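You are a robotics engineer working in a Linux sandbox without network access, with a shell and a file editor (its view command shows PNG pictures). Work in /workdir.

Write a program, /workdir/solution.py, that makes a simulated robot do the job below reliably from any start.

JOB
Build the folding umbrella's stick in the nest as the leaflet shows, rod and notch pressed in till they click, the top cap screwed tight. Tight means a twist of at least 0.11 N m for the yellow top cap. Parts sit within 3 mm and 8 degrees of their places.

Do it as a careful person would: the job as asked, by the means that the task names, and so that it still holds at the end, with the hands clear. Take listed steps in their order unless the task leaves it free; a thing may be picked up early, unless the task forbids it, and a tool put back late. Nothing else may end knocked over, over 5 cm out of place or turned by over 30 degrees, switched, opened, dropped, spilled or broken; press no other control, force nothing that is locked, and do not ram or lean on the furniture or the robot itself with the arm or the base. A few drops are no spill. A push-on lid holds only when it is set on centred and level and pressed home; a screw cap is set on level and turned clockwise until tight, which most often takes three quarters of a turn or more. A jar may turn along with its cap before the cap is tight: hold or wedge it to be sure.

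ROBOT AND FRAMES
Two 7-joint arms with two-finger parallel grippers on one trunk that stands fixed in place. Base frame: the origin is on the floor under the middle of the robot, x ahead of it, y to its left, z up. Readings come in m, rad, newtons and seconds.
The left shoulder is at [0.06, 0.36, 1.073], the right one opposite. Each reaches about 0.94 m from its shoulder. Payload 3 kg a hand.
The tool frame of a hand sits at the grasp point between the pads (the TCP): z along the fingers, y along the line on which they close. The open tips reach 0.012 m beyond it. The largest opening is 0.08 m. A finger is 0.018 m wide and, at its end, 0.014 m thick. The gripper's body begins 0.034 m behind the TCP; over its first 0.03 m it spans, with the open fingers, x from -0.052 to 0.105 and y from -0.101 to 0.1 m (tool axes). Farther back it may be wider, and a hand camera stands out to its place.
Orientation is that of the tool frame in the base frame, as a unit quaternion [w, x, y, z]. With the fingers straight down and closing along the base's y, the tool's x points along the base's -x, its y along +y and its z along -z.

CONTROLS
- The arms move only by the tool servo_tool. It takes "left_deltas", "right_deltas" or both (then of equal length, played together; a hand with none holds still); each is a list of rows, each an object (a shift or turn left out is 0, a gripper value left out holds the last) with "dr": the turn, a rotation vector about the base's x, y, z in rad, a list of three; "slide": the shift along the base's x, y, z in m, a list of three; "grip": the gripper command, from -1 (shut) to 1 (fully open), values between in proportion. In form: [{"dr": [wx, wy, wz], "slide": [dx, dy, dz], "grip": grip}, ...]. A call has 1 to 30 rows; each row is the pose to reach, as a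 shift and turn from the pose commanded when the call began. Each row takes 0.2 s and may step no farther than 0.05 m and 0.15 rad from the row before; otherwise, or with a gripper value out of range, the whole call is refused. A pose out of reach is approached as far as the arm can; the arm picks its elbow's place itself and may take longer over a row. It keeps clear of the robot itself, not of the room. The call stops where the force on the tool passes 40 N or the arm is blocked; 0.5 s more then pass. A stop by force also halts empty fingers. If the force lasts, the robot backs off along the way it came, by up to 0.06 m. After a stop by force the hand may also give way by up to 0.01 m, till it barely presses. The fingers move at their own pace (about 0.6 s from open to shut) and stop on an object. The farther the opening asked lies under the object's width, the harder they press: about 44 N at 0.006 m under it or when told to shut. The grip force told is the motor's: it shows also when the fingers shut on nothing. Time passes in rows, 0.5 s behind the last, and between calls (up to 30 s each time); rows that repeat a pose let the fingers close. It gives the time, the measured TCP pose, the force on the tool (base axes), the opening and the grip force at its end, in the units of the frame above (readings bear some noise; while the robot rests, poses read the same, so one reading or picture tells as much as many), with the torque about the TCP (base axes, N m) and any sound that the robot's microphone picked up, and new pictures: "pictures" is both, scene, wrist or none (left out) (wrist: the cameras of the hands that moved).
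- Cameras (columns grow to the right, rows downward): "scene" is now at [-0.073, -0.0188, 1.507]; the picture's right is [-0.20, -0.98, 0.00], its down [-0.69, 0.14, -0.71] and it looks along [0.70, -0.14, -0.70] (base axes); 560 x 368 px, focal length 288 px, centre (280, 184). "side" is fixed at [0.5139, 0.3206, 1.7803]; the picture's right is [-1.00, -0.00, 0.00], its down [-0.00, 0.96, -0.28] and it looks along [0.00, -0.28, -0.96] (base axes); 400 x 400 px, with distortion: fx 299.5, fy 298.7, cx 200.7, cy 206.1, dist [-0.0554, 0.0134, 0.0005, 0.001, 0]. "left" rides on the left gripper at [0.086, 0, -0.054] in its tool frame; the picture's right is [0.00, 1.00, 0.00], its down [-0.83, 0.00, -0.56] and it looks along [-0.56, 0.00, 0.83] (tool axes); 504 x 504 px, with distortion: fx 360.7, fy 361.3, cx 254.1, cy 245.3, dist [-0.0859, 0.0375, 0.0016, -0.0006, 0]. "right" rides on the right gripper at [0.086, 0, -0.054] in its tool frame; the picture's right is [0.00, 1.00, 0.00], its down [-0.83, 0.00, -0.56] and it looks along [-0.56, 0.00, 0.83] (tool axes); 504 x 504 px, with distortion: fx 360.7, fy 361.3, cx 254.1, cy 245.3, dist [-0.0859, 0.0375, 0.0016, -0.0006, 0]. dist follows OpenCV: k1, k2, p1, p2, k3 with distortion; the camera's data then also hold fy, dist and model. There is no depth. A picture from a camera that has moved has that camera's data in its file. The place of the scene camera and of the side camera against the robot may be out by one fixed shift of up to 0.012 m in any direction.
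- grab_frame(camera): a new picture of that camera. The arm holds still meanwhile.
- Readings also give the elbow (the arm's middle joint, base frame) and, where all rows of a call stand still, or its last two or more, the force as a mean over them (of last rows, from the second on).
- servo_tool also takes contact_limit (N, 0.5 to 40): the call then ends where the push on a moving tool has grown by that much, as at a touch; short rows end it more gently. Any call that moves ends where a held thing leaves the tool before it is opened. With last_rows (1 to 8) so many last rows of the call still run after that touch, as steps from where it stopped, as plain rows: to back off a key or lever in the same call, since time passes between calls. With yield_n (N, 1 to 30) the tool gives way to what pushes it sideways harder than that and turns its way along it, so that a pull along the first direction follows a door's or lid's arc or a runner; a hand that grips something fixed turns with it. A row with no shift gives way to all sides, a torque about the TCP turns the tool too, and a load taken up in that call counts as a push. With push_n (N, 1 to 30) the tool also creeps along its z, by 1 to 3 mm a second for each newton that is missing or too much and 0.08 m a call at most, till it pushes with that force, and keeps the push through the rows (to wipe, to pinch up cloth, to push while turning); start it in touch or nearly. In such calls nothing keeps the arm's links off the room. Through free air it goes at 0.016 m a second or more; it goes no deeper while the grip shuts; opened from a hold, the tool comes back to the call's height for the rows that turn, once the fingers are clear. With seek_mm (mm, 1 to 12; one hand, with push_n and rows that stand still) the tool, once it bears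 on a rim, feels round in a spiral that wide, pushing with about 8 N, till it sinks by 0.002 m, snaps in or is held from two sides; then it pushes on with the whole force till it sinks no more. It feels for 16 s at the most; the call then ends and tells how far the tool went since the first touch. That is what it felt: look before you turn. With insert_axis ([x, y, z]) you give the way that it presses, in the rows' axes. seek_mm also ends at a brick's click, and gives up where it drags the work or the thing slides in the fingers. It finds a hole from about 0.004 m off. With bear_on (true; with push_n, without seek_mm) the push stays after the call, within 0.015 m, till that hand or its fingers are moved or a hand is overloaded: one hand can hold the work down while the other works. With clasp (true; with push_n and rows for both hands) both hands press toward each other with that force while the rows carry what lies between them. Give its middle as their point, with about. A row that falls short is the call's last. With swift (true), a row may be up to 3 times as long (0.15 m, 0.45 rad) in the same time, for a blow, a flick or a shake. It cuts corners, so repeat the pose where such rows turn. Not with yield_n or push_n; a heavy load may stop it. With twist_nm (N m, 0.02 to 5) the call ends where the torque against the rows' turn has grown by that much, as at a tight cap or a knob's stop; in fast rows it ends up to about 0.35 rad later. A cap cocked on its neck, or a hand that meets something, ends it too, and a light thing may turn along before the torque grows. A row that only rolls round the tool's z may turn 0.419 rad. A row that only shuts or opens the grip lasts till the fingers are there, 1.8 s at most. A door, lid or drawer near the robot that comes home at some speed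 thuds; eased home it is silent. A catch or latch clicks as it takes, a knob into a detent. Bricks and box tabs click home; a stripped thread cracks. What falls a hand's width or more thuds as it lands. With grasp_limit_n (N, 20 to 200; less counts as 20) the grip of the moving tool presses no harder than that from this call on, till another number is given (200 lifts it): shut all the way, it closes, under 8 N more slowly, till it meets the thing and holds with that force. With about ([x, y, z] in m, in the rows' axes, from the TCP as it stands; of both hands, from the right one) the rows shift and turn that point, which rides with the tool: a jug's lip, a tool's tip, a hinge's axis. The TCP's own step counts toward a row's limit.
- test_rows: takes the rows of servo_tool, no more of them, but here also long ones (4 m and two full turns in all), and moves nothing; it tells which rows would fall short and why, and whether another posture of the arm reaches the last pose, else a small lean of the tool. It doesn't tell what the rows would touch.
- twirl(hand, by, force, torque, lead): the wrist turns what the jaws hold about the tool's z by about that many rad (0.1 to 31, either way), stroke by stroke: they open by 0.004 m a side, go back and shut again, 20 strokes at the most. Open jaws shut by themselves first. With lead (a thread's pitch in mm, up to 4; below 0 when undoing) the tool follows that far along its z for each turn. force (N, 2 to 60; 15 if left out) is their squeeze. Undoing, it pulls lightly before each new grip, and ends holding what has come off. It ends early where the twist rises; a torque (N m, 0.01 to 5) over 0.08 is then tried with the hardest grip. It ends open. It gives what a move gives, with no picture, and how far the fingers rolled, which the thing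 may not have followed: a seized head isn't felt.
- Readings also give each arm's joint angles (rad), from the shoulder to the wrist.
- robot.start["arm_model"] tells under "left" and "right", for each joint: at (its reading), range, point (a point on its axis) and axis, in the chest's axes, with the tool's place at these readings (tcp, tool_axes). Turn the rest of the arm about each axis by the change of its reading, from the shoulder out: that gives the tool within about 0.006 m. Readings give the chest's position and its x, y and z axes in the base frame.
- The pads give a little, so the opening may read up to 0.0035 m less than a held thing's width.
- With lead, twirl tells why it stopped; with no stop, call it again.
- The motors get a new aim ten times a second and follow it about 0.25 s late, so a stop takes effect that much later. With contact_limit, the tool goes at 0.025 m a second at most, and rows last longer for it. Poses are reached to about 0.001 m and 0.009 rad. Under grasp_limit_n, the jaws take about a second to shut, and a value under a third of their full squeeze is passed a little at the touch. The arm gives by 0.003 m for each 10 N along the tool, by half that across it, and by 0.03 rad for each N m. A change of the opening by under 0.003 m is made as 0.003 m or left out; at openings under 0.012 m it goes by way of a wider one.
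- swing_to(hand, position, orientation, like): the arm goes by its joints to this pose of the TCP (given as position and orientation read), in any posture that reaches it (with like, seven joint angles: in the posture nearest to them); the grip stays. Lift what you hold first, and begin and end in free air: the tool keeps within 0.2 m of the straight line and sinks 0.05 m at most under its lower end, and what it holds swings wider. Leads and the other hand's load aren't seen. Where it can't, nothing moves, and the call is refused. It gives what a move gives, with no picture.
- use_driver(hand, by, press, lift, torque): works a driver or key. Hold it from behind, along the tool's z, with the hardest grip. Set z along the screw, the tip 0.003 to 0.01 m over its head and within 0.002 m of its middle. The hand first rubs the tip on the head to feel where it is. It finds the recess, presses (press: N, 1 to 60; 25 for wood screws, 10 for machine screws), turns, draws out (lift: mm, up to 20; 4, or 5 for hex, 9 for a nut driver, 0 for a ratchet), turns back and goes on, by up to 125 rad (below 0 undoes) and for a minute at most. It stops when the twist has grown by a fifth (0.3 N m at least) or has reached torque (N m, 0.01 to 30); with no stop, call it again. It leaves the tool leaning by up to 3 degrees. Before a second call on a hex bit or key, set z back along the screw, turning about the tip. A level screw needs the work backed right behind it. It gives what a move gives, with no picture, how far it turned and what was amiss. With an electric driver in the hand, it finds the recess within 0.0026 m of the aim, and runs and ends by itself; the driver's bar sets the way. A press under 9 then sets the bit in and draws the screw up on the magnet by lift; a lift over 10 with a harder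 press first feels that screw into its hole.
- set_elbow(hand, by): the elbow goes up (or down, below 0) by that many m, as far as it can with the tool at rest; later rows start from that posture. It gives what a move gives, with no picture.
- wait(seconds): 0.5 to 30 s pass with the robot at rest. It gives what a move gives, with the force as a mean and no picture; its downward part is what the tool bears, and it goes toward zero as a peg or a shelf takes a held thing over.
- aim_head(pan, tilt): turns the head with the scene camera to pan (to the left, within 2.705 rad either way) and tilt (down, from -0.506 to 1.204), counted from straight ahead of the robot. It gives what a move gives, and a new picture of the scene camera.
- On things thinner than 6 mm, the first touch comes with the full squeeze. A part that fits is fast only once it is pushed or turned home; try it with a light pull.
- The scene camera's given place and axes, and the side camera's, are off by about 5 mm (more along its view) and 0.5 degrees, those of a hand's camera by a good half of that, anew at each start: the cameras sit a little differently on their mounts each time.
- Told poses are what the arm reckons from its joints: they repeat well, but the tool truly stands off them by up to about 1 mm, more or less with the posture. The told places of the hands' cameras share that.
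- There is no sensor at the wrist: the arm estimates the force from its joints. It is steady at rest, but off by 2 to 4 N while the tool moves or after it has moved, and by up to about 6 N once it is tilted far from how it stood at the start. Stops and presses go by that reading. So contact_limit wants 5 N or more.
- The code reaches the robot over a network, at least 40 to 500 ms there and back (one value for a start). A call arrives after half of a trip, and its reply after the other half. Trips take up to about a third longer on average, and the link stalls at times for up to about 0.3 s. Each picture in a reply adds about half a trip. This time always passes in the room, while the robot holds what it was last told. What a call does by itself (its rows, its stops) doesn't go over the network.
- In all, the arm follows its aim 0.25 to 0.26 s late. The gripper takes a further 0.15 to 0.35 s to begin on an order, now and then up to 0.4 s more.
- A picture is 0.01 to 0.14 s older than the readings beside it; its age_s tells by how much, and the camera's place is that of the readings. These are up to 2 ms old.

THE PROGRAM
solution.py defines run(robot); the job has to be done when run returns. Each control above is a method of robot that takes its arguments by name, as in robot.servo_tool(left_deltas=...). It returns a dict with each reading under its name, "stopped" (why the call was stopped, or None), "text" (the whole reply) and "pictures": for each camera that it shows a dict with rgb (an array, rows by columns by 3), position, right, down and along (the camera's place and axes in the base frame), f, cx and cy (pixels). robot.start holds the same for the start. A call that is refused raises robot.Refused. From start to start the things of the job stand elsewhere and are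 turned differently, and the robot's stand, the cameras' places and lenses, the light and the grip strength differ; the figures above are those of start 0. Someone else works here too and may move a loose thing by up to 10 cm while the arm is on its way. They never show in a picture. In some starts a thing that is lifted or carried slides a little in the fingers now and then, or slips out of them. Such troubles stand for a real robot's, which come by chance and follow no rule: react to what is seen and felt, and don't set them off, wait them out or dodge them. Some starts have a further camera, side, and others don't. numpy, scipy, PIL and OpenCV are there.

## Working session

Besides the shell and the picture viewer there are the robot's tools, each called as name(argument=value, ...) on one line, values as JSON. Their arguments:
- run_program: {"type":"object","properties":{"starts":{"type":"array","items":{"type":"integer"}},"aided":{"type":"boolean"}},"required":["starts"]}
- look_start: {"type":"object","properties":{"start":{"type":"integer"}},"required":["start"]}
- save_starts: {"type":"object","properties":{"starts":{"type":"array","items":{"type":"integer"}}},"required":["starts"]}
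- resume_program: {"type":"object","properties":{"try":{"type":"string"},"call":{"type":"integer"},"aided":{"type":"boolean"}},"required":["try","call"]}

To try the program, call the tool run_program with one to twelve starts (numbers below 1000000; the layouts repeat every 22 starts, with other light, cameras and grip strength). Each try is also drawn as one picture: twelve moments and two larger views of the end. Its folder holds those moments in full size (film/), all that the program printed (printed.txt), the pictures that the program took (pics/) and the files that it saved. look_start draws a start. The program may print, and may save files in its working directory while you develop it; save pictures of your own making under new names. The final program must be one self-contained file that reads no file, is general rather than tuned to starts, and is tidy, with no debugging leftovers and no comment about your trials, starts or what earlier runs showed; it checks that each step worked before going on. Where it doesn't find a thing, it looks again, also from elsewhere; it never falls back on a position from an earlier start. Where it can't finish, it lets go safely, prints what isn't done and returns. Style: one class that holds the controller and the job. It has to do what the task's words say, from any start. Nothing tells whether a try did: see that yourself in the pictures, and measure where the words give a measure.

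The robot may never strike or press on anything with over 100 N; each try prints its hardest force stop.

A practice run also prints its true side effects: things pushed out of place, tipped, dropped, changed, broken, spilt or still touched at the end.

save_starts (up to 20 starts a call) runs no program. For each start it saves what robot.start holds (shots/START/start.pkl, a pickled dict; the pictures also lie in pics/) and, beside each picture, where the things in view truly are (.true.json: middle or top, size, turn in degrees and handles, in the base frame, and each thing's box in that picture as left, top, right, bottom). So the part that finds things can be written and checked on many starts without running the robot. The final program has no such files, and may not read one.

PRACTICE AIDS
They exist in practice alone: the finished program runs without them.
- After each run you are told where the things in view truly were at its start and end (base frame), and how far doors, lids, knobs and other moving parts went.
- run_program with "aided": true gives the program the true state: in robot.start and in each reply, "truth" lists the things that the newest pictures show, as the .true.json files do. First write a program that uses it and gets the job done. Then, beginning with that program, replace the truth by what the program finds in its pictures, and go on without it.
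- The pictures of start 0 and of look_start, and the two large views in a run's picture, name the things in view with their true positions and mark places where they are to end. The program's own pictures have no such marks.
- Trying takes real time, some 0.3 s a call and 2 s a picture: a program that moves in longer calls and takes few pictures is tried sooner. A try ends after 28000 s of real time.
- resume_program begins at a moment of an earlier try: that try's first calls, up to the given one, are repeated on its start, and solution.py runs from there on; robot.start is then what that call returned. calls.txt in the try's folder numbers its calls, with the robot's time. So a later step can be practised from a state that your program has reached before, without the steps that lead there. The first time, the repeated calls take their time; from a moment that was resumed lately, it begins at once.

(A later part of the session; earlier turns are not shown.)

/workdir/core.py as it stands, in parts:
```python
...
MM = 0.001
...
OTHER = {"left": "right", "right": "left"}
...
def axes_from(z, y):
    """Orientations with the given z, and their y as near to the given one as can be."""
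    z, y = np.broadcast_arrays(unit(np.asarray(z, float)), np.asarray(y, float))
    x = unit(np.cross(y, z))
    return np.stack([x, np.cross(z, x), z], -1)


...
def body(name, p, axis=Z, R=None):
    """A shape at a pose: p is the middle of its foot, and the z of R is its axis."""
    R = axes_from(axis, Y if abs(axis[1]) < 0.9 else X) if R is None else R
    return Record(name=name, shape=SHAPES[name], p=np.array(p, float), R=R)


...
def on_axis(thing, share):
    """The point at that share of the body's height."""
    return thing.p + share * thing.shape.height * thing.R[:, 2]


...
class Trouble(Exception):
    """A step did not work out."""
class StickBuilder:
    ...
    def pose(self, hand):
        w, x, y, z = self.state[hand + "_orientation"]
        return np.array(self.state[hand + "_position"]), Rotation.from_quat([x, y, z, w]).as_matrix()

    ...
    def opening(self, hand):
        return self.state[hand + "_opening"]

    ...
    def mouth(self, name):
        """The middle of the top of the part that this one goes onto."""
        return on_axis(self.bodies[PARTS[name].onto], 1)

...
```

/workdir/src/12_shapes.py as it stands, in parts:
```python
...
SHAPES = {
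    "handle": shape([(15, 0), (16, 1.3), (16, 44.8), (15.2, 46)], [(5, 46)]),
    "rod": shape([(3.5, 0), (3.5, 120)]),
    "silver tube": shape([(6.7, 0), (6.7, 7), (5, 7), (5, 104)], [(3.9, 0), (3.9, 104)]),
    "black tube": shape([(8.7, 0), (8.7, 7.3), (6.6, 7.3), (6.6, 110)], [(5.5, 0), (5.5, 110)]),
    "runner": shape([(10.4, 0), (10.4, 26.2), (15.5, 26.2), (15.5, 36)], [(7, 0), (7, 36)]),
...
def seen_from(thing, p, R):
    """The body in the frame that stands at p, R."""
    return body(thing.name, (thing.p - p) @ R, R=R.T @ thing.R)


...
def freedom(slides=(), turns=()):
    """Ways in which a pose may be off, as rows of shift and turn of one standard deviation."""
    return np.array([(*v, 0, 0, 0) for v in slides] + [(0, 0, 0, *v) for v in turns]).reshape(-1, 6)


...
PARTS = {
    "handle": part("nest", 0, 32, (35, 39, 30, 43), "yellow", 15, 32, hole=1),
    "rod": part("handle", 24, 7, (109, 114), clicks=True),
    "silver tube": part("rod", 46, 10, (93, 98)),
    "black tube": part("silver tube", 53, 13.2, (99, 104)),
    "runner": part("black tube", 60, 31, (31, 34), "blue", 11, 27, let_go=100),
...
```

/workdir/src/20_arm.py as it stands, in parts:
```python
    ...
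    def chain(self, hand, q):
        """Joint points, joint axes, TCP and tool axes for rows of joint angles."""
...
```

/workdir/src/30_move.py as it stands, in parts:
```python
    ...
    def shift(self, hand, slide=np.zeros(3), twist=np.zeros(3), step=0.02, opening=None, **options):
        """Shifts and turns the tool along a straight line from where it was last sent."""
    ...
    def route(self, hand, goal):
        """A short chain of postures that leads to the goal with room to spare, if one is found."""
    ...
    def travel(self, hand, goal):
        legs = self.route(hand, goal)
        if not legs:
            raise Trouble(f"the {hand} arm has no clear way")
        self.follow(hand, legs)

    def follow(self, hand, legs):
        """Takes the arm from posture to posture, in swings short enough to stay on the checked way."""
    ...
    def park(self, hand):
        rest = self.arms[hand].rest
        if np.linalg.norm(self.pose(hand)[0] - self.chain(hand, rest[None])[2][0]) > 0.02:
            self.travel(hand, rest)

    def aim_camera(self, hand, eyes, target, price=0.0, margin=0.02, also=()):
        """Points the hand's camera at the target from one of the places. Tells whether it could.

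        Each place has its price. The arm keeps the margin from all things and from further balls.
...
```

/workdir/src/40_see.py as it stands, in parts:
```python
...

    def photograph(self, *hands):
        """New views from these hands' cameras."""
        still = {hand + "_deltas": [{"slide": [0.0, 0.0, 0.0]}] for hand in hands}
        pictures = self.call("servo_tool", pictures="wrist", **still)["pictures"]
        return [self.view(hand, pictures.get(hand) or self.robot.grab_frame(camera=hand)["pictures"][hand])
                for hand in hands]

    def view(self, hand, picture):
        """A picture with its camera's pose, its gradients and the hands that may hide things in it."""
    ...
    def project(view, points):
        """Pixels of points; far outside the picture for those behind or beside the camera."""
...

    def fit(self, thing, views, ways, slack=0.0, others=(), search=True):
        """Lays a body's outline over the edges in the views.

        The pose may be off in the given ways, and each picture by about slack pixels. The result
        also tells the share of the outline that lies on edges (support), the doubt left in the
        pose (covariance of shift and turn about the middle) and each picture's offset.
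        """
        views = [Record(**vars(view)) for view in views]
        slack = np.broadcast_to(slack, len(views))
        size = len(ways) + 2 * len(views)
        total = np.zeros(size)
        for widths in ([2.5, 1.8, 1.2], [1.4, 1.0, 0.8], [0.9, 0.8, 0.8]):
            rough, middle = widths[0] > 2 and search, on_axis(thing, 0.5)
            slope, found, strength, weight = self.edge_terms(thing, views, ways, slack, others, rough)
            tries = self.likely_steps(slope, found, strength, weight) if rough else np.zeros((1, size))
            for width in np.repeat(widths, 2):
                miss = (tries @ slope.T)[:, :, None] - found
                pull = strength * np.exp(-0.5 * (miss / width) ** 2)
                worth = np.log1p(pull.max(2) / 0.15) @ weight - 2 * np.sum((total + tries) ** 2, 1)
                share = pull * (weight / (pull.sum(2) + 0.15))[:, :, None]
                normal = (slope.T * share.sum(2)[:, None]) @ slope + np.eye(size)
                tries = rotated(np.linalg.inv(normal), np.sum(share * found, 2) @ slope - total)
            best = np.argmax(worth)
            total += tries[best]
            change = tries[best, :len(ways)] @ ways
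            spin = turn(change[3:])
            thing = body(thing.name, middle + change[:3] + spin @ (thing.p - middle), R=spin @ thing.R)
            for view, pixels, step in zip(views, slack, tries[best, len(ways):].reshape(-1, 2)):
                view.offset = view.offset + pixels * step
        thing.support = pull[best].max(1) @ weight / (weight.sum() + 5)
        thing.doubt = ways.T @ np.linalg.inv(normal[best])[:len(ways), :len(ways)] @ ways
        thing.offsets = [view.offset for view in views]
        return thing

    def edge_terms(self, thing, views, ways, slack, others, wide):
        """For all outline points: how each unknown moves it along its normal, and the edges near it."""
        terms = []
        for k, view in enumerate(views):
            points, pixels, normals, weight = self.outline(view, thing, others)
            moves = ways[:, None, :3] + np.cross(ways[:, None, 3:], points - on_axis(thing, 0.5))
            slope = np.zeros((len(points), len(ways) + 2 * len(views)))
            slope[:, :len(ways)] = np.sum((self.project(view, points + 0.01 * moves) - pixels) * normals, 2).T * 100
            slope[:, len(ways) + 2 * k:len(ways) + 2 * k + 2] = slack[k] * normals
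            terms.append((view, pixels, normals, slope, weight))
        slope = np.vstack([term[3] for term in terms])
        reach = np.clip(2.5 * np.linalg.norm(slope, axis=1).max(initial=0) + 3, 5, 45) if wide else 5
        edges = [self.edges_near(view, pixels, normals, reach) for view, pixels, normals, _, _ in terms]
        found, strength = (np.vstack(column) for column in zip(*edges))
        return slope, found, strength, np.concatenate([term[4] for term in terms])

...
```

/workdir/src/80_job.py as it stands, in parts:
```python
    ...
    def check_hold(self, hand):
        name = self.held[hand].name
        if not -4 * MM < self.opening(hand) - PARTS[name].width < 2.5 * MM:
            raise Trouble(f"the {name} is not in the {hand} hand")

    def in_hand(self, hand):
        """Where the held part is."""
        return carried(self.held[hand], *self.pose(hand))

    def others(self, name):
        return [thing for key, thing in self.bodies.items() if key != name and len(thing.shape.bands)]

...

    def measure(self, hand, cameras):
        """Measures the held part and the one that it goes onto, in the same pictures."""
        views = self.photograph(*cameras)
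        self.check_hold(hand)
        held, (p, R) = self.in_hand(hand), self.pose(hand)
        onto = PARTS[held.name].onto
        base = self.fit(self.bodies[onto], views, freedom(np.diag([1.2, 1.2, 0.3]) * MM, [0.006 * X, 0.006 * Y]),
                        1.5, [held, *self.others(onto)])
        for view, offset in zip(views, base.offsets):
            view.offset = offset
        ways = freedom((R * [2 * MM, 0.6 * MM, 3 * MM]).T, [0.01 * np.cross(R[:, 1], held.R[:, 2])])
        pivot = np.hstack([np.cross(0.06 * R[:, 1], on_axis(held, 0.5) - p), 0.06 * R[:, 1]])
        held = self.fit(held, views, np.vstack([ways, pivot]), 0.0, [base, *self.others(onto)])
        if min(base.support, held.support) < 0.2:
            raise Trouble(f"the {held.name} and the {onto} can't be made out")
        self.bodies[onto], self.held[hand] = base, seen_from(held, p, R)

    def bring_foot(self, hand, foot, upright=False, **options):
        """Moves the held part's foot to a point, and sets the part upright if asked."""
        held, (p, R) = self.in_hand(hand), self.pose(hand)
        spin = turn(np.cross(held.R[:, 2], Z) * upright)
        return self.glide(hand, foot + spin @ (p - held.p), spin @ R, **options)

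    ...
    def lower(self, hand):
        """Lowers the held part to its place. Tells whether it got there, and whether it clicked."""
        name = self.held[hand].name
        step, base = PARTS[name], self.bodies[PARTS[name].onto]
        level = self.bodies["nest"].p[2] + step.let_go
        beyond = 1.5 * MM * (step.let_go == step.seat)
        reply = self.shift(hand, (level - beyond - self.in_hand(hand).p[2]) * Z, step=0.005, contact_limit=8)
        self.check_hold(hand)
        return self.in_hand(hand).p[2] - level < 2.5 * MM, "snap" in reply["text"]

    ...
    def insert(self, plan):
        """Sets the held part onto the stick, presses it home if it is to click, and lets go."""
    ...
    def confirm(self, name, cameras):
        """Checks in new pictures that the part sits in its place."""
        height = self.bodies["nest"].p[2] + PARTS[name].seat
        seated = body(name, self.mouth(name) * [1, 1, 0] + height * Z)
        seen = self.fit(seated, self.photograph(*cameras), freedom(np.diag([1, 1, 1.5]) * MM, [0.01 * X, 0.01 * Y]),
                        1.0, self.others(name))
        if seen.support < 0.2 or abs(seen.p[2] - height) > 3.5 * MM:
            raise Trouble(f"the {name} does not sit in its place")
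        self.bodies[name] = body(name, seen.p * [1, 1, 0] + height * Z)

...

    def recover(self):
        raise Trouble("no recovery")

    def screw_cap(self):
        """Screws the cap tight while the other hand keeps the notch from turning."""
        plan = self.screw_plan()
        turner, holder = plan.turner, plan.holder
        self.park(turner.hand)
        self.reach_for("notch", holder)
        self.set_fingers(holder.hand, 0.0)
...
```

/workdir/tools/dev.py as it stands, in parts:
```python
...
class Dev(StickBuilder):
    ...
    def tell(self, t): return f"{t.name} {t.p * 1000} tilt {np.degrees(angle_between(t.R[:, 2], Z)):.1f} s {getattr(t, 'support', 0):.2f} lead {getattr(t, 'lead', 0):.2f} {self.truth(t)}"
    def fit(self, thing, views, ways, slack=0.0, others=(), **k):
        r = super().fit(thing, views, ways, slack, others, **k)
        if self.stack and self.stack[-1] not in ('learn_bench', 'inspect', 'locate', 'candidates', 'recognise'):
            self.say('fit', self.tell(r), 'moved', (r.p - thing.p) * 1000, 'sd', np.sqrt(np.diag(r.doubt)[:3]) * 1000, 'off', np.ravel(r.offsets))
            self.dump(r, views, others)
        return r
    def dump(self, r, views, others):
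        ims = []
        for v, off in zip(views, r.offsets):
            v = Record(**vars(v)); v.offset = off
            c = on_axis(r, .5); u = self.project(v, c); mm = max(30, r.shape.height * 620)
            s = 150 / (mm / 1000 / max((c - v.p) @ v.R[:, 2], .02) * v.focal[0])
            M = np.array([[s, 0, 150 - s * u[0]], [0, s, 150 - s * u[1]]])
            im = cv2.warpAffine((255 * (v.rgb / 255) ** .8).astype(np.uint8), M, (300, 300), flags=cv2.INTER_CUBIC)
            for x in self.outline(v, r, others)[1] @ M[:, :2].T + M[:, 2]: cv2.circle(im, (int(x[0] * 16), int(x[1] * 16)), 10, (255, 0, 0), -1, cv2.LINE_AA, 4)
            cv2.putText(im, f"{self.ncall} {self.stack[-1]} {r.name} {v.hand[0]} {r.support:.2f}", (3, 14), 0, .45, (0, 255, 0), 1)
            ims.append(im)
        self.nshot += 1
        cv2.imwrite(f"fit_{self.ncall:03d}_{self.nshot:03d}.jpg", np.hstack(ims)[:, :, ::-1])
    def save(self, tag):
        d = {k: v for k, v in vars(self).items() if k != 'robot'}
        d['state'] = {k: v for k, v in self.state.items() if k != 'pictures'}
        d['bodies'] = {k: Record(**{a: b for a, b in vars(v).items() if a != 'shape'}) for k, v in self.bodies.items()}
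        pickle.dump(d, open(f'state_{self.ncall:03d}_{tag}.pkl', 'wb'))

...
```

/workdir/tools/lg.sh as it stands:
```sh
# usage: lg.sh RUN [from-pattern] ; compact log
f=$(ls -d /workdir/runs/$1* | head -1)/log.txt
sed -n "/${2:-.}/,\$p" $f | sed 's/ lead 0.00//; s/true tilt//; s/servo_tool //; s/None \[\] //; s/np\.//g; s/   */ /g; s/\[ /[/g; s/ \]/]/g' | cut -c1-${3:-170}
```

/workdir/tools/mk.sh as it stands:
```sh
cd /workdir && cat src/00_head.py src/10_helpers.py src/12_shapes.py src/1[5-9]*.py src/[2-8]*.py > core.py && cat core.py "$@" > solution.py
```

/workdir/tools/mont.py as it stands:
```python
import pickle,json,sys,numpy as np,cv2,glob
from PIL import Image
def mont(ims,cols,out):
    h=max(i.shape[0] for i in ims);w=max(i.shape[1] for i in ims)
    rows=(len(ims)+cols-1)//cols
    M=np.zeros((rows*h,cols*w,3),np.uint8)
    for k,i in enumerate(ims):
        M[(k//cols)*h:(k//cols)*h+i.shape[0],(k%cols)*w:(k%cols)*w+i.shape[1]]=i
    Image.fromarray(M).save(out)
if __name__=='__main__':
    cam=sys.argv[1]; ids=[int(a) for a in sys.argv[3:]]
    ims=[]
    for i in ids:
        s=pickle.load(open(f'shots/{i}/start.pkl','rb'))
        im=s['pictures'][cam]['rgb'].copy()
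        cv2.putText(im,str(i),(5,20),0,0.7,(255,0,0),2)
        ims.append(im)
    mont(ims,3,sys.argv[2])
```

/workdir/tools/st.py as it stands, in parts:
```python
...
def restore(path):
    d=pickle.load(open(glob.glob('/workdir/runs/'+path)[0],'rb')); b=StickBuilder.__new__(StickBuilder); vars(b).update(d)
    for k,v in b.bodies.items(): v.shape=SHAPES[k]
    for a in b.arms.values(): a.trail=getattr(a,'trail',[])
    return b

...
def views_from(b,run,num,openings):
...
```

View /workdir/v/a.png

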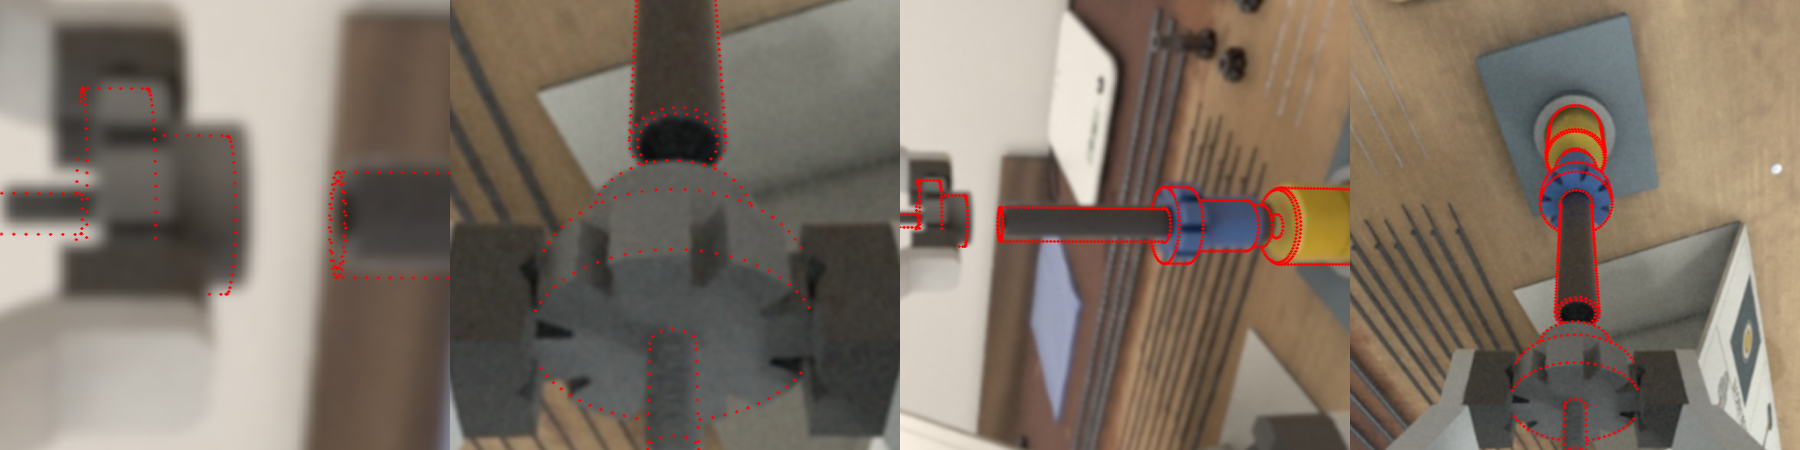

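```bash
cd /workdir && python3 - <<'EOF'
s=open('src/40_see.py').read()
s=s.replace('''    def fit(self, thing, views, ways, slack=0.0, others=(), search=True):
        """Lays a body's outline over the edges in the views.

        The pose may be off in the given ways, and each picture by about slack pixels. The result
        also tells the share of the outline that lies on edges (support), the doubt left in the
        pose (covariance of shift and turn about the middle) and each picture's offset.
        """
        views = [Record(**vars(view)) for view in views]
        slack = np.broadcast_to(slack, len(views))
        size = len(ways) + 2 * len(views)
''','''    def fit(self, thing, views, ways, slack=0.0, others=(), zoom=0.0):
        """Lays a body's outline over the edges in the views.

        The pose may be off in the given ways, and each picture by about slack pixels and by the
        share zoom in scale. The result also tells the share of the outline that lies on edges
        (support) and each picture's offset.
        """
        views = [Record(**vars(view)) for view in views]
        size = len(ways) + 3 * len(views)
''')
s=s.replace("rough, middle = widths[0] > 2 and search, on_axis","rough, middle = widths[0] > 2, on_axis")
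s=s.replace("self.edge_terms(thing, views, ways, slack, others, rough)","self.edge_terms(thing, views, ways, slack, zoom, others, rough)")
s=s.replace('''            for view, pixels, step in zip(views, slack, tries[best, len(ways):].reshape(-1, 2)):
                view.offset = view.offset + pixels * step
''','''            for view, step in zip(views, tries[best, len(ways):].reshape(-1, 3)):
                view.offset, view.p = view.offset + slack * step[:2], view.p + zoom * step[2] * (middle - view.p)
''')
s=s.replace("        thing.doubt = ways.T @ np.linalg.inv(normal[best])[:len(ways), :len(ways)] @ ways\n","")
s=s.replace("def edge_terms(self, thing, views, ways, slack, others, wide):","def edge_terms(self, thing, views, ways, slack, zoom, others, wide):")
s=s.replace('''        terms = []
        for k, view''','''        terms, middle = [], on_axis(thing, 0.5)
        for k, view''')
s=s.replace("points - on_axis(thing, 0.5))\n            slope = np.zeros((len(points), len(ways) + 2 * len(views)))","points - middle)\n            slope = np.zeros((len(points), len(ways) + 3 * len(views)))")
s=s.replace('''            slope[:, len(ways) + 2 * k:len(ways) + 2 * k + 2] = slack[k] * normals
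            terms.append((view, pixels, normals, slope, weight))''','''            outward = np.sum((pixels - self.project(view, middle)) * normals, 1)
            slope[:, len(ways) + 3 * k:len(ways) + 3 * k + 3] = np.column_stack([slack * normals, zoom * outward])
            terms.append((view, pixels, normals, slope, weight / max(1, weight.sum() / 60)))''')
open('src/40_see.py','w').write(s)
s=open('src/80_job.py').read()
s=s.replace("""[0.006 * X, 0.006 * Y]),
                        1.5, [held, *self.others(onto)])""","""[0.008 * X, 0.008 * Y]),
                        1.5, [held, *self.others(onto)], 0.01)""").replace("0.0, [base, *self.others(onto)])","0.0, [base, *self.others(onto)], 0.02)")
s=s.replace('''        views = self.photograph(*cameras)
        self.check_hold(hand)
        held, (p, R)''','''        views = self.photograph(*cameras)
        self.check_hold(hand)
        held, (p, R)''')
open('src/80_job.py','w').write(s)
s=open('tools/dev.py').read()
s=s.replace("def fit(self, thing, views, ways, slack=0.0, others=(), **k):\n        r = super().fit(thing, views, ways, slack, others, **k)","def fit(self, thing, views, ways, slack=0.0, others=(), zoom=0.0):\n        r = super().fit(thing, views, ways, slack, others, zoom)")
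s=s.replace(" 'sd', np.sqrt(np.diag(r.doubt)[:3]) * 1000,","")
s=s.replace("    def save(self, tag):","""    def photograph(self, *hands):
        views = super().photograph(*hands)
        strip = lambda v: v and Record(**{a: b for a, b in vars(v).items() if a != 'shape'})
        pics = {h: {**self.state['pictures'][h], 'rgb': cv2.imencode('.jpg', np.asarray(self.state['pictures'][h]['rgb']), [1, 97])[1]} for h in hands if h in self.state['pictures']}
        pickle.dump(dict(pics=pics, state={k: v for k, v in self.state.items() if k not in ('pictures', 'arm_model')}, bodies={k: strip(v) for k, v in self.bodies.items()}, held={k: strip(v) for k, v in self.held.items()}, T=self.T, arms=self.arms, bench=self.bench),
                    open(f"shot_{self.ncall:03d}_{self.stack[-1]}.pkl", 'wb'))
        return views
    def save(self, tag):""")
s=s.replace("        pickle.dump(d, open(f'state_","        d['held'] = {k: v and Record(**{a: b for a, b in vars(v).items() if a != 'shape'}) for k, v in self.held.items()}\n        pickle.dump(d, open(f'state_")
open('tools/dev.py','w').write(s)
EOF
sh tools/mk.sh tools/dev.py; cat > /tmp/c.py <<'EOF'
import sys; sys.path.insert(0,'/workdir/tools')
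from st import *
np.set_printoptions(precision=1)
rng=np.random.default_rng(1)
for num in (201,203,209,225):
  for cams in (2,1):
    out=[]
    for k in range(6):
        b=restore('019_start0/state_148_notch.pkl'); b.random=rng; del b.bodies['notch']
        V=views_from(b,'019_start0',num,{'left':.08,'right':.0295})
        b.photograph=lambda *c:V[-cams:]
        b.held['right']=body('notch',np.array([0,0,.0175])+(k>1)*rng.normal(0,1,3)*[.002,0,.003],R=axes_from(-Z,Y))
        try: b.measure('right',0*[0])
        except Trouble as e: out.append('T'); continue
        out.append(str((b.in_hand('right').p-b.mouth('notch'))*1000))
    print(num,cams,*out)
EOF
python3 /tmp/c.py
```

```text
201 2 [ 1.  -0.1 13. ] [ 0.2 -2.4 14.8] [ 0.1 -2.5 14.8] [ 0.2 -2.4 14.8] [ 0.2 -2.5 14.8] [ 0.1 -2.5 14.8]
201 1 [ 0.1 -2.8 15.2] [ 0.1 -2.8 15.2] [ 0.2 -2.6 15. ] [-0.2 -4.  16. ] [-0.  -3.4 15.6] [ 0.1 -2.9 15.3]
203 2 [ 0.8  3.6 12.2] [ 0.3  2.2 13.3] [0.4 2.4 8.8] [-0.5 -0.7 15.3] [ 0.3  2.2 13.4] [ 0.3  2.2 13.4]
203 1 [ 0.1  1.6 13.9] [ 0.1  1.6 13.9] [-0.   1.1 14.2] [ 0.3  2.1 13.5] [-0.1  0.6 14.5] [-0.   1.  14.3]
209 2 [-0.1  2.1 12.1] [-0.1  2.1 12.1] [0.4 3.1 9.9] [-0.1  2.3  7.2] [-0.1  2.2 12.1] [-0.1  2.1 12.2]
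209 1 [-0.3  1.4 12.6] [-0.3  1.5 12.6] [-0.3  1.3 12.8] [-0.5  0.6 13.3] [-0.2  1.7 12.4] [ 0.1  2.9 11.5]
225 2 [ 0.4  1.  12.2] [ 0.5  1.  12.2] [ 0.5  1.1 12.2] [ 0.5  1.1 12.2] [0.7 1.6 7.4] [0.9 1.9 9.6]
225 1 [ 0.3  0.6 12.5] [ 0.3  0.6 12.5] [-0.  -0.8 13.6] [ 0.6  1.6 12. ] [ 0.2  0.  13. ] [ 0.3  0.4 12.7]
```

```bash
cd /workdir && python3 - <<'EOF'
s=open('src/12_shapes.py').read()
s+='''

def stack(names):
    """The shape of the nest with these parts in their places."""
    layers = [(SHAPES["nest"], 0.0)] + [(SHAPES[name], PARTS[name].seat) for name in names]
    return Record(marks=np.vstack([form.marks + [0, 0, z, 0, 0, 0] for form, z in layers]),
                  bands=np.vstack([form.bands + [0, z, 0, z] for form, z in layers]),
                  height=max(form.height + z for form, z in layers), radius=SHAPES["nest"].radius)


SHAPES.update({count: stack(list(PARTS)[:count]) for count in range(len(PARTS) + 1)})
'''
open('src/12_shapes.py','w').write(s)
s=open('src/80_job.py').read()
a=s.index('    def measure('); b=s.index('    def bring_foot')
s=s[:a]+'''    def views_of_stick(self, cameras, newcomer):
        """New views, shifted so that they show what is built so far where it is known to stand."""
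        views, nest = self.photograph(*cameras), self.bodies["nest"]
        stick = self.fit(body(len(self.done), nest.p, R=nest.R), views,
                         freedom(np.diag([0.5, 0.5, 0.1]) * MM, [0.006 * X, 0.006 * Y]), 1.5, [newcomer], 0.005)
        for view, offset in zip(views, stick.offsets):
            view.offset = offset
        return views

    def measure(self, hand, cameras):
        """Measures the held part and the one that it goes onto, in the same pictures."""
        views = self.views_of_stick(cameras, self.in_hand(hand))
        self.check_hold(hand)
        held, (p, R) = self.in_hand(hand), self.pose(hand)
        onto = PARTS[held.name].onto
        base = self.fit(self.bodies[onto], views, freedom(np.diag([0.8, 0.8, 0.01]) * MM, [0.008 * X, 0.008 * Y]),
                        0.0, [held, *self.others(onto)], 0.005)
        slides = freedom((R * [2 * MM, 0.3 * MM, 3 * MM]).T, [0.005 * np.cross(R[:, 1], held.R[:, 2])])
        pivot = np.hstack([np.cross(0.06 * R[:, 1], on_axis(held, 0.5) - p), 0.06 * R[:, 1]])
        firm, slid = (self.fit(held, views, share * np.vstack([slides, pivot]), 0.5, [base, *self.others(onto)], 0.02)
                      for share in (0.3, 1.0))
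        held = slid if slid.support > 1.12 * firm.support else firm
        if min(base.support, held.support) < 0.15:
            raise Trouble(f"the {held.name} and the {onto} can't be made out")
        self.bodies[onto], self.held[hand] = base, seen_from(held, p, R)

'''+s[b:]
s=s.replace('''        seen = self.fit(seated, self.photograph(*cameras), freedom(np.diag([1, 1, 1.5]) * MM, [0.01 * X, 0.01 * Y]),
                        1.0, self.others(name))''','''        seen = self.fit(seated, self.views_of_stick(cameras, seated),
                        freedom(np.diag([1, 1, 1.5]) * MM, [0.01 * X, 0.01 * Y]), 0.5, self.others(name), 0.01)''')
open('src/80_job.py','w').write(s)
s=open('tools/dev.py').read()
s=s.replace("{self.stack[-1]} {r.name}","{self.stack[-1][:7]} {r.name}")
open('tools/dev.py','w').write(s)
EOF
sh tools/mk.sh tools/dev.py; python3 /tmp/c.py
```

```text
201 2 [ 1.2 -1.3 14. ] [ 1.2 -1.3 14. ] [ 1.4 -0.7 13.7] [ 1.4 -0.6 13.4] [ 1.2 -1.5 14. ] [ 1.  -2.  14.5]
201 1 [ 0.9 -2.3 14.8] [ 0.9 -2.3 14.8] [ 0.2 -5.  16.9] [ 1.4 -0.6 13.6] [ 0.6 -2.7 15.2] [ 0.7 -2.4 14.9]
203 2 [ 1.   2.7 13. ] [ 1.   2.7 13. ] [ 0.9  3.  12.8] [ 0.9  2.3 13.4] [ 0.8  2.1 13.4] [ 0.9  3.1 12.8]
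203 1 [ 0.7  1.7 13.6] [ 0.7  1.7 13.6] [ 1.   2.6 13. ] [ 0.6  1.2 14.1] T [ 0.8  2.2 13.4]
209 2 [ 0.7  2.6 11.7] [ 0.7  2.6 11.7] [ 0.6  3.1 11.5] [ 0.5  2.8 11.5] [ 1.   3.7 11. ] [ 0.7  2.8 11.8]
209 1 [ 0.4  1.8 12.4] [ 0.4  1.8 12.4] [ 0.2  0.9 13. ] [ 0.6  2.5 12.1] [ 0.7  2.9 11.5] [ 0.2  1.8 12.3]
225 2 [ 1.4  1.9 11.6] [ 1.4  1.9 11.6] [ 1.2  1.6 11.9] [ 1.4  2.  11.7] [ 1.1  1.  12.3] [ 1.1  1.2 12.1]
225 1 [ 1.1  1.  12.3] [ 1.1  1.  12.3] [ 0.9  1.2 12.3] [ 0.3 -0.8 13.2] [ 1.1  2.3 11.3] [ 0.9  0.3 13. ]
```

```bash
cd /workdir && python3 - <<'EOF'
s=open('src/80_job.py').read()
s=s.replace('''    def recover(self):
        raise Trouble("no recovery")
''','''    def recover(self):
        for hand, thing in self.held.items():
            if thing and self.opening(hand) > PARTS[thing.name].width - 4 * MM:
                raise Trouble("no recovery")
            if thing:
                self.held[hand] = None
                self.bodies.pop(thing.name, None)
                self.shift(hand, 0.03 * Z)
''')
s=s.replace('''        step, base = PARTS[name], self.bodies[PARTS[name].onto]
''','''        step = PARTS[name]
''')
open('src/80_job.py','w').write(s)
s=open('src/30_move.py').read()
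s=s.replace('''        if np.linalg.norm(self.pose(hand)[0] - self.chain(hand, rest[None])[2][0]) > 0.02:
            self.travel(hand, rest)
''','''        if np.linalg.norm(self.pose(hand)[0] - self.chain(hand, rest[None])[2][0]) > 0.02:
            legs = self.route(hand, rest)
            if not legs:
                self.travel(OTHER[hand], self.arms[OTHER[hand]].rest)
            self.follow(hand, legs) if legs else self.travel(hand, rest)
''')
open('src/30_move.py','w').write(s)
EOF
sh tools/mk.sh tools/dev.py
```

```text
(no output)
```

run_program(starts=[0,8,10,11], aided=true)

```text
start 0: the program ran to its end; ended at 710 s after 306 calls; force stops 0; side effects: none; picture: runs/020_start0/film.png
truly, at the start (base frame, m): yellow handle middle [0.574, -0.312, 0.743], turned 70.0 degrees; silver tube middle [0.76, -0.156, 0.784], turned -95.0 degrees; black tube middle [0.754, -0.215, 0.787], turned -95.0 degrees; blue runner middle [0.692, -0.278, 0.75], turned -107.0 degrees; white rosette middle [0.677, -0.209, 0.744], turned -95.0 degrees; thin inner rod middle [0.765, -0.096, 0.792], turned -95.0 degrees; grey notch middle [0.729, -0.353, 0.735], turned -63.0 degrees; yellow top cap middle [0.563, -0.159, 0.728], turned 45.0 degrees; handle nest middle [0.72, 0.03, 0.736], turned -90.0 degrees; stick leaflet middle [0.689, 0.355, 0.853], turned -84.0 degrees; stick parts board middle [0.717, -0.182, 0.737], turned -95.0 degrees; stretcher middle [0.828, 0.189, 0.721], turned to 0.0 degrees (shut 0.0, open 165.0)
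truly, at the end (base frame, m): yellow handle middle [0.719, 0.03, 0.761], turned 92.0 degrees; silver tube middle [0.719, 0.029, 0.836], turned -155.0 degrees; black tube middle [0.719, 0.029, 0.846], turned -83.0 degrees; blue runner middle [0.719, 0.029, 0.815], turned -83.0 degrees; white rosette middle [0.719, 0.029, 0.911], turned -156.0 degrees; thin inner rod middle [0.719, 0.03, 0.822], turned -79.0 degrees; grey notch middle [0.719, 0.029, 0.906], turned -35.0 degrees; yellow top cap middle [0.719, 0.029, 0.921], turned -29.0 degrees; stick leaflet middle [0.689, 0.355, 0.853], turned -84.0 degrees
truly, parts that move: stretcher turns from 0 (shut) to 165 (open) degrees: 0 at the start, 0 to 0 on the way, 0 at the end; stretcher turns from 0 (shut) to 165 (open) degrees: 0 at the start, 0 to 0 on the way, 0 at the end; stretcher turns from 0 (shut) to 165 (open) degrees: 0 at the start, 0 to 0 on the way, 0 at the end; stretcher turns from 0 (shut) to 165 (open) degrees: 0 at the start, 0 to 0 on the way, 0 at the end; handle of the blue end nippers turns from 0 (shut) to 15 (open) degrees: 15 at the start, 15 to 15 on the way, 15 at the end; spare end of the long tie wire turns from -130 (shut) to 130 (open) degrees: 0 at the start, 0 to 0 on the way, 0 at the end; spare end of the long tie wire turns from -130 (shut) to 130 (open) degrees: 0 at the start, 0 to 0 on the way, 0 at the end; spare end of the long tie wire turns from -130 (shut) to 130 (open) degrees: 0 at the start, 0 to 0 on the way, 0 at the end

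start 8: the program ran to its end; ended at 188 s after 98 calls; force stops 0; side effects: none; picture: runs/020_start8/film.png
truly, at the start (base frame, m): yellow handle middle [0.691, -0.163, 0.743], turned -137.0 degrees; silver tube middle [0.751, 0.038, 0.784], turned -93.0 degrees; black tube middle [0.748, -0.022, 0.787], turned -93.0 degrees; blue runner middle [0.619, 0.055, 0.738], turned 177.0 degrees; white rosette middle [0.67, -0.018, 0.744], turned -93.0 degrees; thin inner rod middle [0.753, 0.098, 0.792], turned -93.0 degrees; grey notch middle [0.591, -0.081, 0.735], turned -84.0 degrees; yellow top cap middle [0.76, -0.168, 0.728], turned 119.0 degrees; handle nest middle [0.72, 0.23, 0.736], turned -90.0 degrees; stick parts board middle [0.709, 0.01, 0.737], turned -93.0 degrees
truly, at the end (base frame, m): yellow handle middle [0.72, 0.229, 0.761], turned -46.0 degrees; silver tube middle [0.818, 0.13, 0.732], turned 121.0 degrees; black tube middle [0.748, -0.022, 0.787], turned -93.0 degrees; blue runner middle [0.619, 0.055, 0.738], turned 177.0 degrees; white rosette middle [0.67, -0.018, 0.744], turned -93.0 degrees; thin inner rod middle [0.72, 0.229, 0.822], turned -64.0 degrees; grey notch middle [0.591, -0.081, 0.735], turned -84.0 degrees; yellow top cap middle [0.76, -0.168, 0.728], turned 119.0 degrees; stick leaflet middle [0.707, 0.538, 0.853], turned -89.0 degrees; stick parts board middle [0.709, 0.01, 0.737], turned -93.0 degrees; handle of the blue end nippers middle [0.854, -0.043, 0.725], turned to 15.0 degrees (shut 0.0, open 15.0); blue end nippers middle [0.872, -0.05, 0.725], turned -118.0 degrees
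truly, parts that move: handle of the blue end nippers turns from 0 (shut) to 15 (open) degrees: 15 at the start, 15 to 15 on the way, 15 at the end; stretcher turns from 0 (shut) to 165 (open) degrees: 0 at the start, 0 to 0 on the way, 0 at the end; stretcher turns from 0 (shut) to 165 (open) degrees: 0 at the start, 0 to 0 on the way, 0 at the end; stretcher turns from 0 (shut) to 165 (open) degrees: 0 at the start, 0 to 0 on the way, 0 at the end; stretcher turns from 0 (shut) to 165 (open) degrees: 0 at the start, 0 to 0 on the way, 0 at the end; spare end of the long tie wire turns from -130 (shut) to 130 (open) degrees: 0 at the start, 0 to 0 on the way, 0 at the end; spare end of the long tie wire turns from -130 (shut) to 130 (open) degrees: 0 at the start, 0 to 0 on the way, 0 at the end; spare end of the long tie wire turns from -130 (shut) to 130 (open) degrees: 0 at the start, 0 to 0 on the way, -0 at the end
Trying again: the left arm was stopped: stopped (left hand): the held thing left the tool; the commanded pose is now the measured one.
olution.py", line 809, in colour_map
    return points, self.colour_share(views, colour, points, doubt).astype(np.float32)
                   ~~~~~~~~~~~~~~~~~^^^^^^^^^^^^^^^^^^^^^^^^^^^^^^
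  File "solution.py", line 800, in colour_share
    both = self.sample(np.dstack([self.mask(view, colour), self.unhidden(view)]), pixels)
                                  ~~~~~~~~~^^^^^^^^^^^^^^
  File "solution.py", line 782, in mask
    view.masks[colour] = cv2.inRange(tints, *zip(*COLOURS[colour])).astype(np.float32) / 255
                                                  ~~~~~~~^^^^^^^^
KeyError: None

start 10: the program ran to its end; ended at 144 s after 76 calls; force stops 0; side effects: none; picture: runs/020_start10/film.png
truly, at the start (base frame, m): yellow handle middle [0.621, -0.2, 0.743], turned 104.0 degrees; silver tube middle [0.803, -0.129, 0.784], turned -86.0 degrees; black tube middle [0.807, -0.189, 0.787], turned -86.0 degrees; blue runner middle [0.791, -0.307, 0.738], turned -143.0 degrees; white rosette middle [0.729, -0.194, 0.744], turned -86.0 degrees; thin inner rod middle [0.8, -0.069, 0.792], turned -86.0 degrees; grey notch middle [0.665, -0.096, 0.735], turned 32.0 degrees; yellow top cap middle [0.692, -0.302, 0.728], turned 79.0 degrees; handle nest middle [0.77, 0.08, 0.736], turned -90.0 degrees; stick parts board middle [0.765, -0.161, 0.737], turned -86.0 degrees
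truly, at the end (base frame, m): yellow handle middle [0.77, 0.079, 0.761], turned -175.0 degrees; silver tube middle [0.803, -0.129, 0.784], turned -86.0 degrees; black tube middle [0.807, -0.189, 0.787], turned -86.0 degrees; blue runner middle [0.791, -0.307, 0.738], turned -143.0 degrees; white rosette middle [0.729, -0.194, 0.744], turned -86.0 degrees; thin inner rod middle [0.8, -0.069, 0.792], turned -95.0 degrees; grey notch middle [0.665, -0.096, 0.735], turned 32.0 degrees; yellow top cap middle [0.692, -0.302, 0.728], turned 79.0 degrees; stick parts board middle [0.765, -0.161, 0.737], turned -86.0 degrees; handle of the blue end nippers middle [0.904, -0.193, 0.725], turned to 15.0 degrees (shut 0.0, open 15.0); blue end nippers middle [0.922, -0.2, 0.725], turned -118.0 degrees; stick leaflet middle [0.737, 0.404, 0.853], turned -92.0 degrees
truly, parts that move: stretcher turns from 0 (shut) to 165 (open) degrees: 0 at the start, 0 to 0 on the way, 0 at the end; stretcher turns from 0 (shut) to 165 (open) degrees: 0 at the start, 0 to 0 on the way, 0 at the end; stretcher turns from 0 (shut) to 165 (open) degrees: 0 at the start, 0 to 0 on the way, 0 at the end; handle of the blue end nippers turns from 0 (shut) to 15 (open) degrees: 15 at the start, 15 to 15 on the way, 15 at the end; stretcher turns from 0 (shut) to 165 (open) degrees: 0 at the start, 0 to 0 on the way, 0 at the end; spare end of the long tie wire turns from -130 (shut) to 130 (open) degrees: 0 at the start, 0 to 0 on the way, 0 at the end; spare end of the long tie wire turns from -130 (shut) to 130 (open) degrees: 0 at the start, 0 to 0 on the way, 0 at the end; long tie wire turns from -130 (shut) to 130 (open) degrees: 0 at the start, 0 to 0 on the way, 0 at the end
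Trying again: the rod is not in the right hand.
olution.py", line 809, in colour_map
    return points, self.colour_share(views, colour, points, doubt).astype(np.float32)
                   ~~~~~~~~~~~~~~~~~^^^^^^^^^^^^^^^^^^^^^^^^^^^^^^
  File "solution.py", line 800, in colour_share
    both = self.sample(np.dstack([self.mask(view, colour), self.unhidden(view)]), pixels)
                                  ~~~~~~~~~^^^^^^^^^^^^^^
  File "solution.py", line 782, in mask
    view.masks[colour] = cv2.inRange(tints, *zip(*COLOURS[colour])).astype(np.float32) / 255
                                                  ~~~~~~~^^^^^^^^
KeyError: None

start 11: the program ran to its end; ended at 417 s after 204 calls; force stops 0; side effects: stick rosette is still touched; picture: runs/020_start11/film.png
truly, at the start (base frame, m): yellow handle middle [0.581, -0.02, 0.743], turned -129.0 degrees; silver tube middle [0.73, -0.02, 0.784], turned -90.0 degrees; black tube middle [0.73, -0.08, 0.787], turned -90.0 degrees; blue runner middle [0.778, -0.006, 0.738], turned 75.0 degrees; white rosette middle [0.652, -0.08, 0.744], turned -90.0 degrees; thin inner rod middle [0.73, 0.04, 0.792], turned -90.0 degrees; grey notch middle [0.74, 0.091, 0.735], turned 58.0 degrees; yellow top cap middle [0.731, -0.197, 0.728], turned 38.0 degrees; handle nest middle [0.72, 0.18, 0.736], turned -90.0 degrees; stick parts board middle [0.69, -0.05, 0.737], turned -90.0 degrees; stick leaflet middle [0.688, 0.514, 0.853], turned -93.0 degrees; stretcher middle [0.828, 0.339, 0.721], turned to 0.0 degrees (shut 0.0, open 165.0)
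truly, at the end (base frame, m): yellow handle middle [0.72, 0.183, 0.763], turned -99.0 degrees; silver tube middle [0.719, 0.199, 0.837], turned -72.0 degrees; black tube middle [0.719, 0.201, 0.846], turned -36.0 degrees; blue runner middle [0.719, 0.195, 0.817], turned 120.0 degrees; white rosette middle [0.72, 0.179, 0.937], turned -60.0 degrees; grey notch middle [0.719, 0.215, 0.905], turned -32.0 degrees; yellow top cap middle [0.731, -0.197, 0.728], turned 38.0 degrees; handle nest middle [0.72, 0.18, 0.736], turned -90.0 degrees; spare end of the long tie wire middle [0.825, 0.171, 0.72], turned to 0.0 degrees (shut -130.0, open 130.0); spare end of the long tie wire middle [0.826, 0.136, 0.72], turned 91.0 degrees; stick parts board middle [0.69, -0.05, 0.737], turned -90.0 degrees; spare end of the long tie wire middle [0.845, 0.171, 0.72], turned to 0.0 degrees (shut -130.0, open 130.0); spare end of the long tie wire middle [0.865, 0.154, 0.72], turned to 0.0 degrees (shut -130.0, open 130.0); spare end of the long tie wire middle [0.827, 0.039, 0.72], turned -89.0 degrees; single notch middle [0.905, 0.17, 0.726], turned -90.0 degrees; single notch middle [0.905, 0.125, 0.726], turned -75.0 degrees
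truly, parts that move: stretcher turns from 0 (shut) to 165 (open) degrees: 0 at the start, 0 to 0 on the way, 0 at the end; handle of the blue end nippers turns from 0 (shut) to 15 (open) degrees: 15 at the start, 15 to 15 on the way, 15 at the end; stretcher turns from 0 (shut) to 165 (open) degrees: 0 at the start, 0 to 0 on the way, 0 at the end; stretcher turns from 0 (shut) to 165 (open) degrees: 0 at the start, 0 to 0 on the way, 0 at the end; stretcher turns from 0 (shut) to 165 (open) degrees: 0 at the start, 0 to 0 on the way, 0 at the end; stretcher turns from 0 (shut) to 165 (open) degrees: 0 at the start, 0 to 0 on the way, 0 at the end; stretcher turns from 0 (shut) to 165 (open) degrees: 0 at the start, 0 to 0 on the way, 0 at the end; spare end of the long tie wire turns from -130 (shut) to 130 (open) degrees: 0 at the start, 0 to 0 on the way, 0 at the end
Trying again: the rosette and the notch can't be made out.
FAILED no recovery
```

```bash
cd /workdir; sh tools/lg.sh 020_start0 'add notch' 150 | grep -v -e ' fit [0-9]' -e reach_for -e let_go -e 'twirl right' -e 'twirl left' | awk 'NR<42 || NR%4==0 || /twist/ || /end/'; sh tools/lg.sh 020_start8 'add silver' 150 | head -12;  sh tools/lg.sh 020_start10 'add rod' 150 | head -12
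```

```text
157 284 ===== add notch real 217s
167 303 inspect notch notch [729.57 -352.72 720.73] tilt 0.2 s 0.44 lead 0.17 err [0.58 0.23 0.73] 0
167 303 plan right stick cost 0.34 (0.15,0.19) lean 0 foot [0. 0. 17.5] to [718.99 30.45 909.2] tilt 0 0s
167 303 pick notch
170 309 fit notch [729.73 -352.52 720.86] tilt 0.2 s 0.37 err [0.73 0.43 0.86] 0 moved [0.15 0.19 0.13] off [0. 0.]
172 312 . right [729.7 -352.7 738.7] F [-0.4 -2.4 1.4] open 40.8
174 316 insert
179 325 watch True [546.1 -22.9 932.5]
179 325 line_up right
180 326 fit black tube [719.13 30.3 791.71] tilt 0.5 s 0.46 err [0.22 0.8 0.7] 0 moved [0.25 -0.13 0.] off [1.87 -1.02 -1.28 0.33]
180 326 fit notch [718.97 29.94 915.73] tilt 0.7 s 0.41 err [0.03 0.11 1.73] 0 moved [-0.14 -0.45 0.47] off [1.84 -1.25 -1.02 0.34]
180 326 fit notch [718.83 29.71 915.88] tilt 0.8 s 0.40 err [-0.09 -0.09 1.88] 0 moved [-0.28 -0.68 0.62] off [1.99 -1.14 -1.16 0.38]
183 331 . right stopped in row 4 (right hand): the force on the tool changed by as much as was asked; the commanded pose now lies on the row's line, a
183 331 lower (True_, False) [719.57 31.74 893.43] F [-0.2 -0.6 1.9] err [-0.37 0.91 1.43] 0
186 334 . right None ['heard: snap'] [720.5 32.2 908.9] F [-2.2 -0.9 16.6] open 29.5
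187 336 press True [719.57 31.74 892.33] F [-1.4 -2. 3.1] err [-0.37 0.91 1.33] 0
189 338 confirm notch
190 339 fit notch [719.02 31.08 892.33] tilt 0.5 s 0.45 err [-0.85 0.11 1.33] 0 moved [-0.3 -0.22 0.63] off [1.81 -0.3 -1.63 0.37]
190 339 ===== add rosette real 251s
190 339 plan right stick cost 0.38 (0.14,0.24) lean 0 foot [0. 0. 5.5] to [719.02 31.08 915.2] tilt 0 1s
190 339 pick rosette
197 352 fit rosette [677. -208.31 742.86] tilt 0.0 s 0.58 err [-0. 0.69 0.86] 0 moved [-0.72 0.22 0.16] off [0. 0.]
199 355 . right [677.5 -208.4 748.7] F [1.5 -2. 0.8] open 47.5
201 359 insert
206 369 watch True [638.7 124.8 945.4]
206 369 line_up right
207 370 fit notch [719.27 31.07 891.7] tilt 0.5 s 0.40 err [-0.61 0.01 0.7] 0 moved [0.25 -0.02 0.] off [1.1 0.24 -0.56 0.75]
207 370 fit rosette [719.3 30.45 935.73] tilt 0.1 s 0.47 err [0.3 0.45 0.73] 0 moved [0.29 0.05 0.27] off [1.65 -0.21 0.06 1.07]
207 370 fit rosette [719.43 30.62 935.66] tilt 0.1 s 0.48 err [0.43 0.62 0.66] 0 moved [0.42 0.22 0.2] off [1.53 -0.22 -0.22 0.99]
210 374 . right [719.6 31.2 915.4] F [0.5 -0.9 4.] open 36.5
210 374 lower (True_, False) [719.7 31.25 909.83] F [0.5 -0.9 4.] err [0.7 0.25 0.83] 0
212 377 confirm rosette
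213 378 fit rosette [718.85 30.55 909.96] tilt 0.1 s 0.51 err [-0.15 0.55 0.96] 0 moved [-0.67 -0.4 0.26] off [1.47 -0.41 -0.42 0.55]
213 378 ===== add cap real 276s
221 394 inspect cap cap [562.68 -158.26 720.87] tilt 0.8 s 0.60 lead 0.22 err [-0.24 0.66 1.27] 0
221 394 plan right stick cost 0.41 (0.22,0.19) lean 0 foot [0. 0. 13.] to [719.52 30.95 930.7] tilt 0 1s
221 394 pick cap
224 401 fit cap [563.76 -158.89 720.72] tilt 0.8 s 0.49 err [0.84 0.03 1.12] 0 moved [1.08 -0.63 -0.15] off [0. 0.]
226 404 . right [563.6 -158.8 734.2] F [0. -1.2 0.9] open 34.5
228 407 insert
237 423 watch True [608.3 -22.7 944.2]
238 424 fit cap [719.54 31.05 935.19] tilt 0.3 s 0.38 err [-0.47 0.01 0.59] 1 moved [-0.05 0.06 -0.03] off [1.24 -1.17 -0.69 0.95]
243 431 confirm cap
256 462 . right [718.5 24.3 890.5] F [-1.5 -2.2 0.8] open 41.0
266 493 ['fingers rolled: 1.571', 'strokes: 2'] q7 -2.0 T 0.05 0.33 [('cap', 0.925, 162.0), ('not', 0.906, -34.0)]
274 542 ['fingers rolled: 1.571', 'strokes: 2'] q7 -1.99 T 0.08 0.11 [('cap', 0.924, 162.0), ('not', 0.906, -34.0)]
282 590 ['fingers rolled: 1.571', 'strokes: 2'] q7 -1.99 T 0.2 0.31 [('cap', 0.923, 161.0), ('not', 0.906, -34.0)]
290 639 ['fingers rolled: 1.571', 'strokes: 2'] q7 -1.98 T 0.13 0.38 [('cap', 0.922, 162.0), ('not', 0.906, -34.0)]
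296 680 ['fingers rolled: 0.035', 'strokes: 2', 'stopped: the twist at the wrist rose to the torque asked for'] q7 -0.66 T 0.08 0.39 [('cap', 0.921, -
298 696 ['fingers rolled: 0.297', 'strokes: 2', 'stopped: the twist at the wrist rose to the torque asked for'] q7 -0.89 T 0.07 0.31 [('cap', 0.921, -
end ['handle', 'rod', 'silver tube', 'black tube', 'runner', 'notch', 'rosette', 'cap'] real 635s
 70 141 ===== add silver tube real 120s
 70 141 plan left stick cost 0.68 (0.19,0.49) lean 0 foot [0. 0. 96.5] to [719.91 229.48 879.93] tilt 0 1s
 70 141 pick silver tube
 73 147 reach_for silver tube
 77 152 fit silver tube [751.32 38.06 731.51] tilt 0.0 s 0.48 err [0.32 0.06 -0.49] 0 moved [1.17 -0.25 0.09] off [0. 0.]
 79 156 . left [751.1 38. 827.7] F [0.7 -0.8 0.6] open 20.5
 81 159 insert
 82 161 . swing_to left stopped (left hand): the held thing left the tool; the commanded pose is now the measured one [] [753.6 98.6 936.9] F [1.5 -0.
 82 161 TROUBLE the left arm was stopped: stopped (left hand): the held thing left the tool; the commanded pose is now the measured one
 82 161 recover
 83 162 overview
Traceback (most recent call last):
Traceback (most recent call last):
 File "solution.py", line 1541, in run
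```

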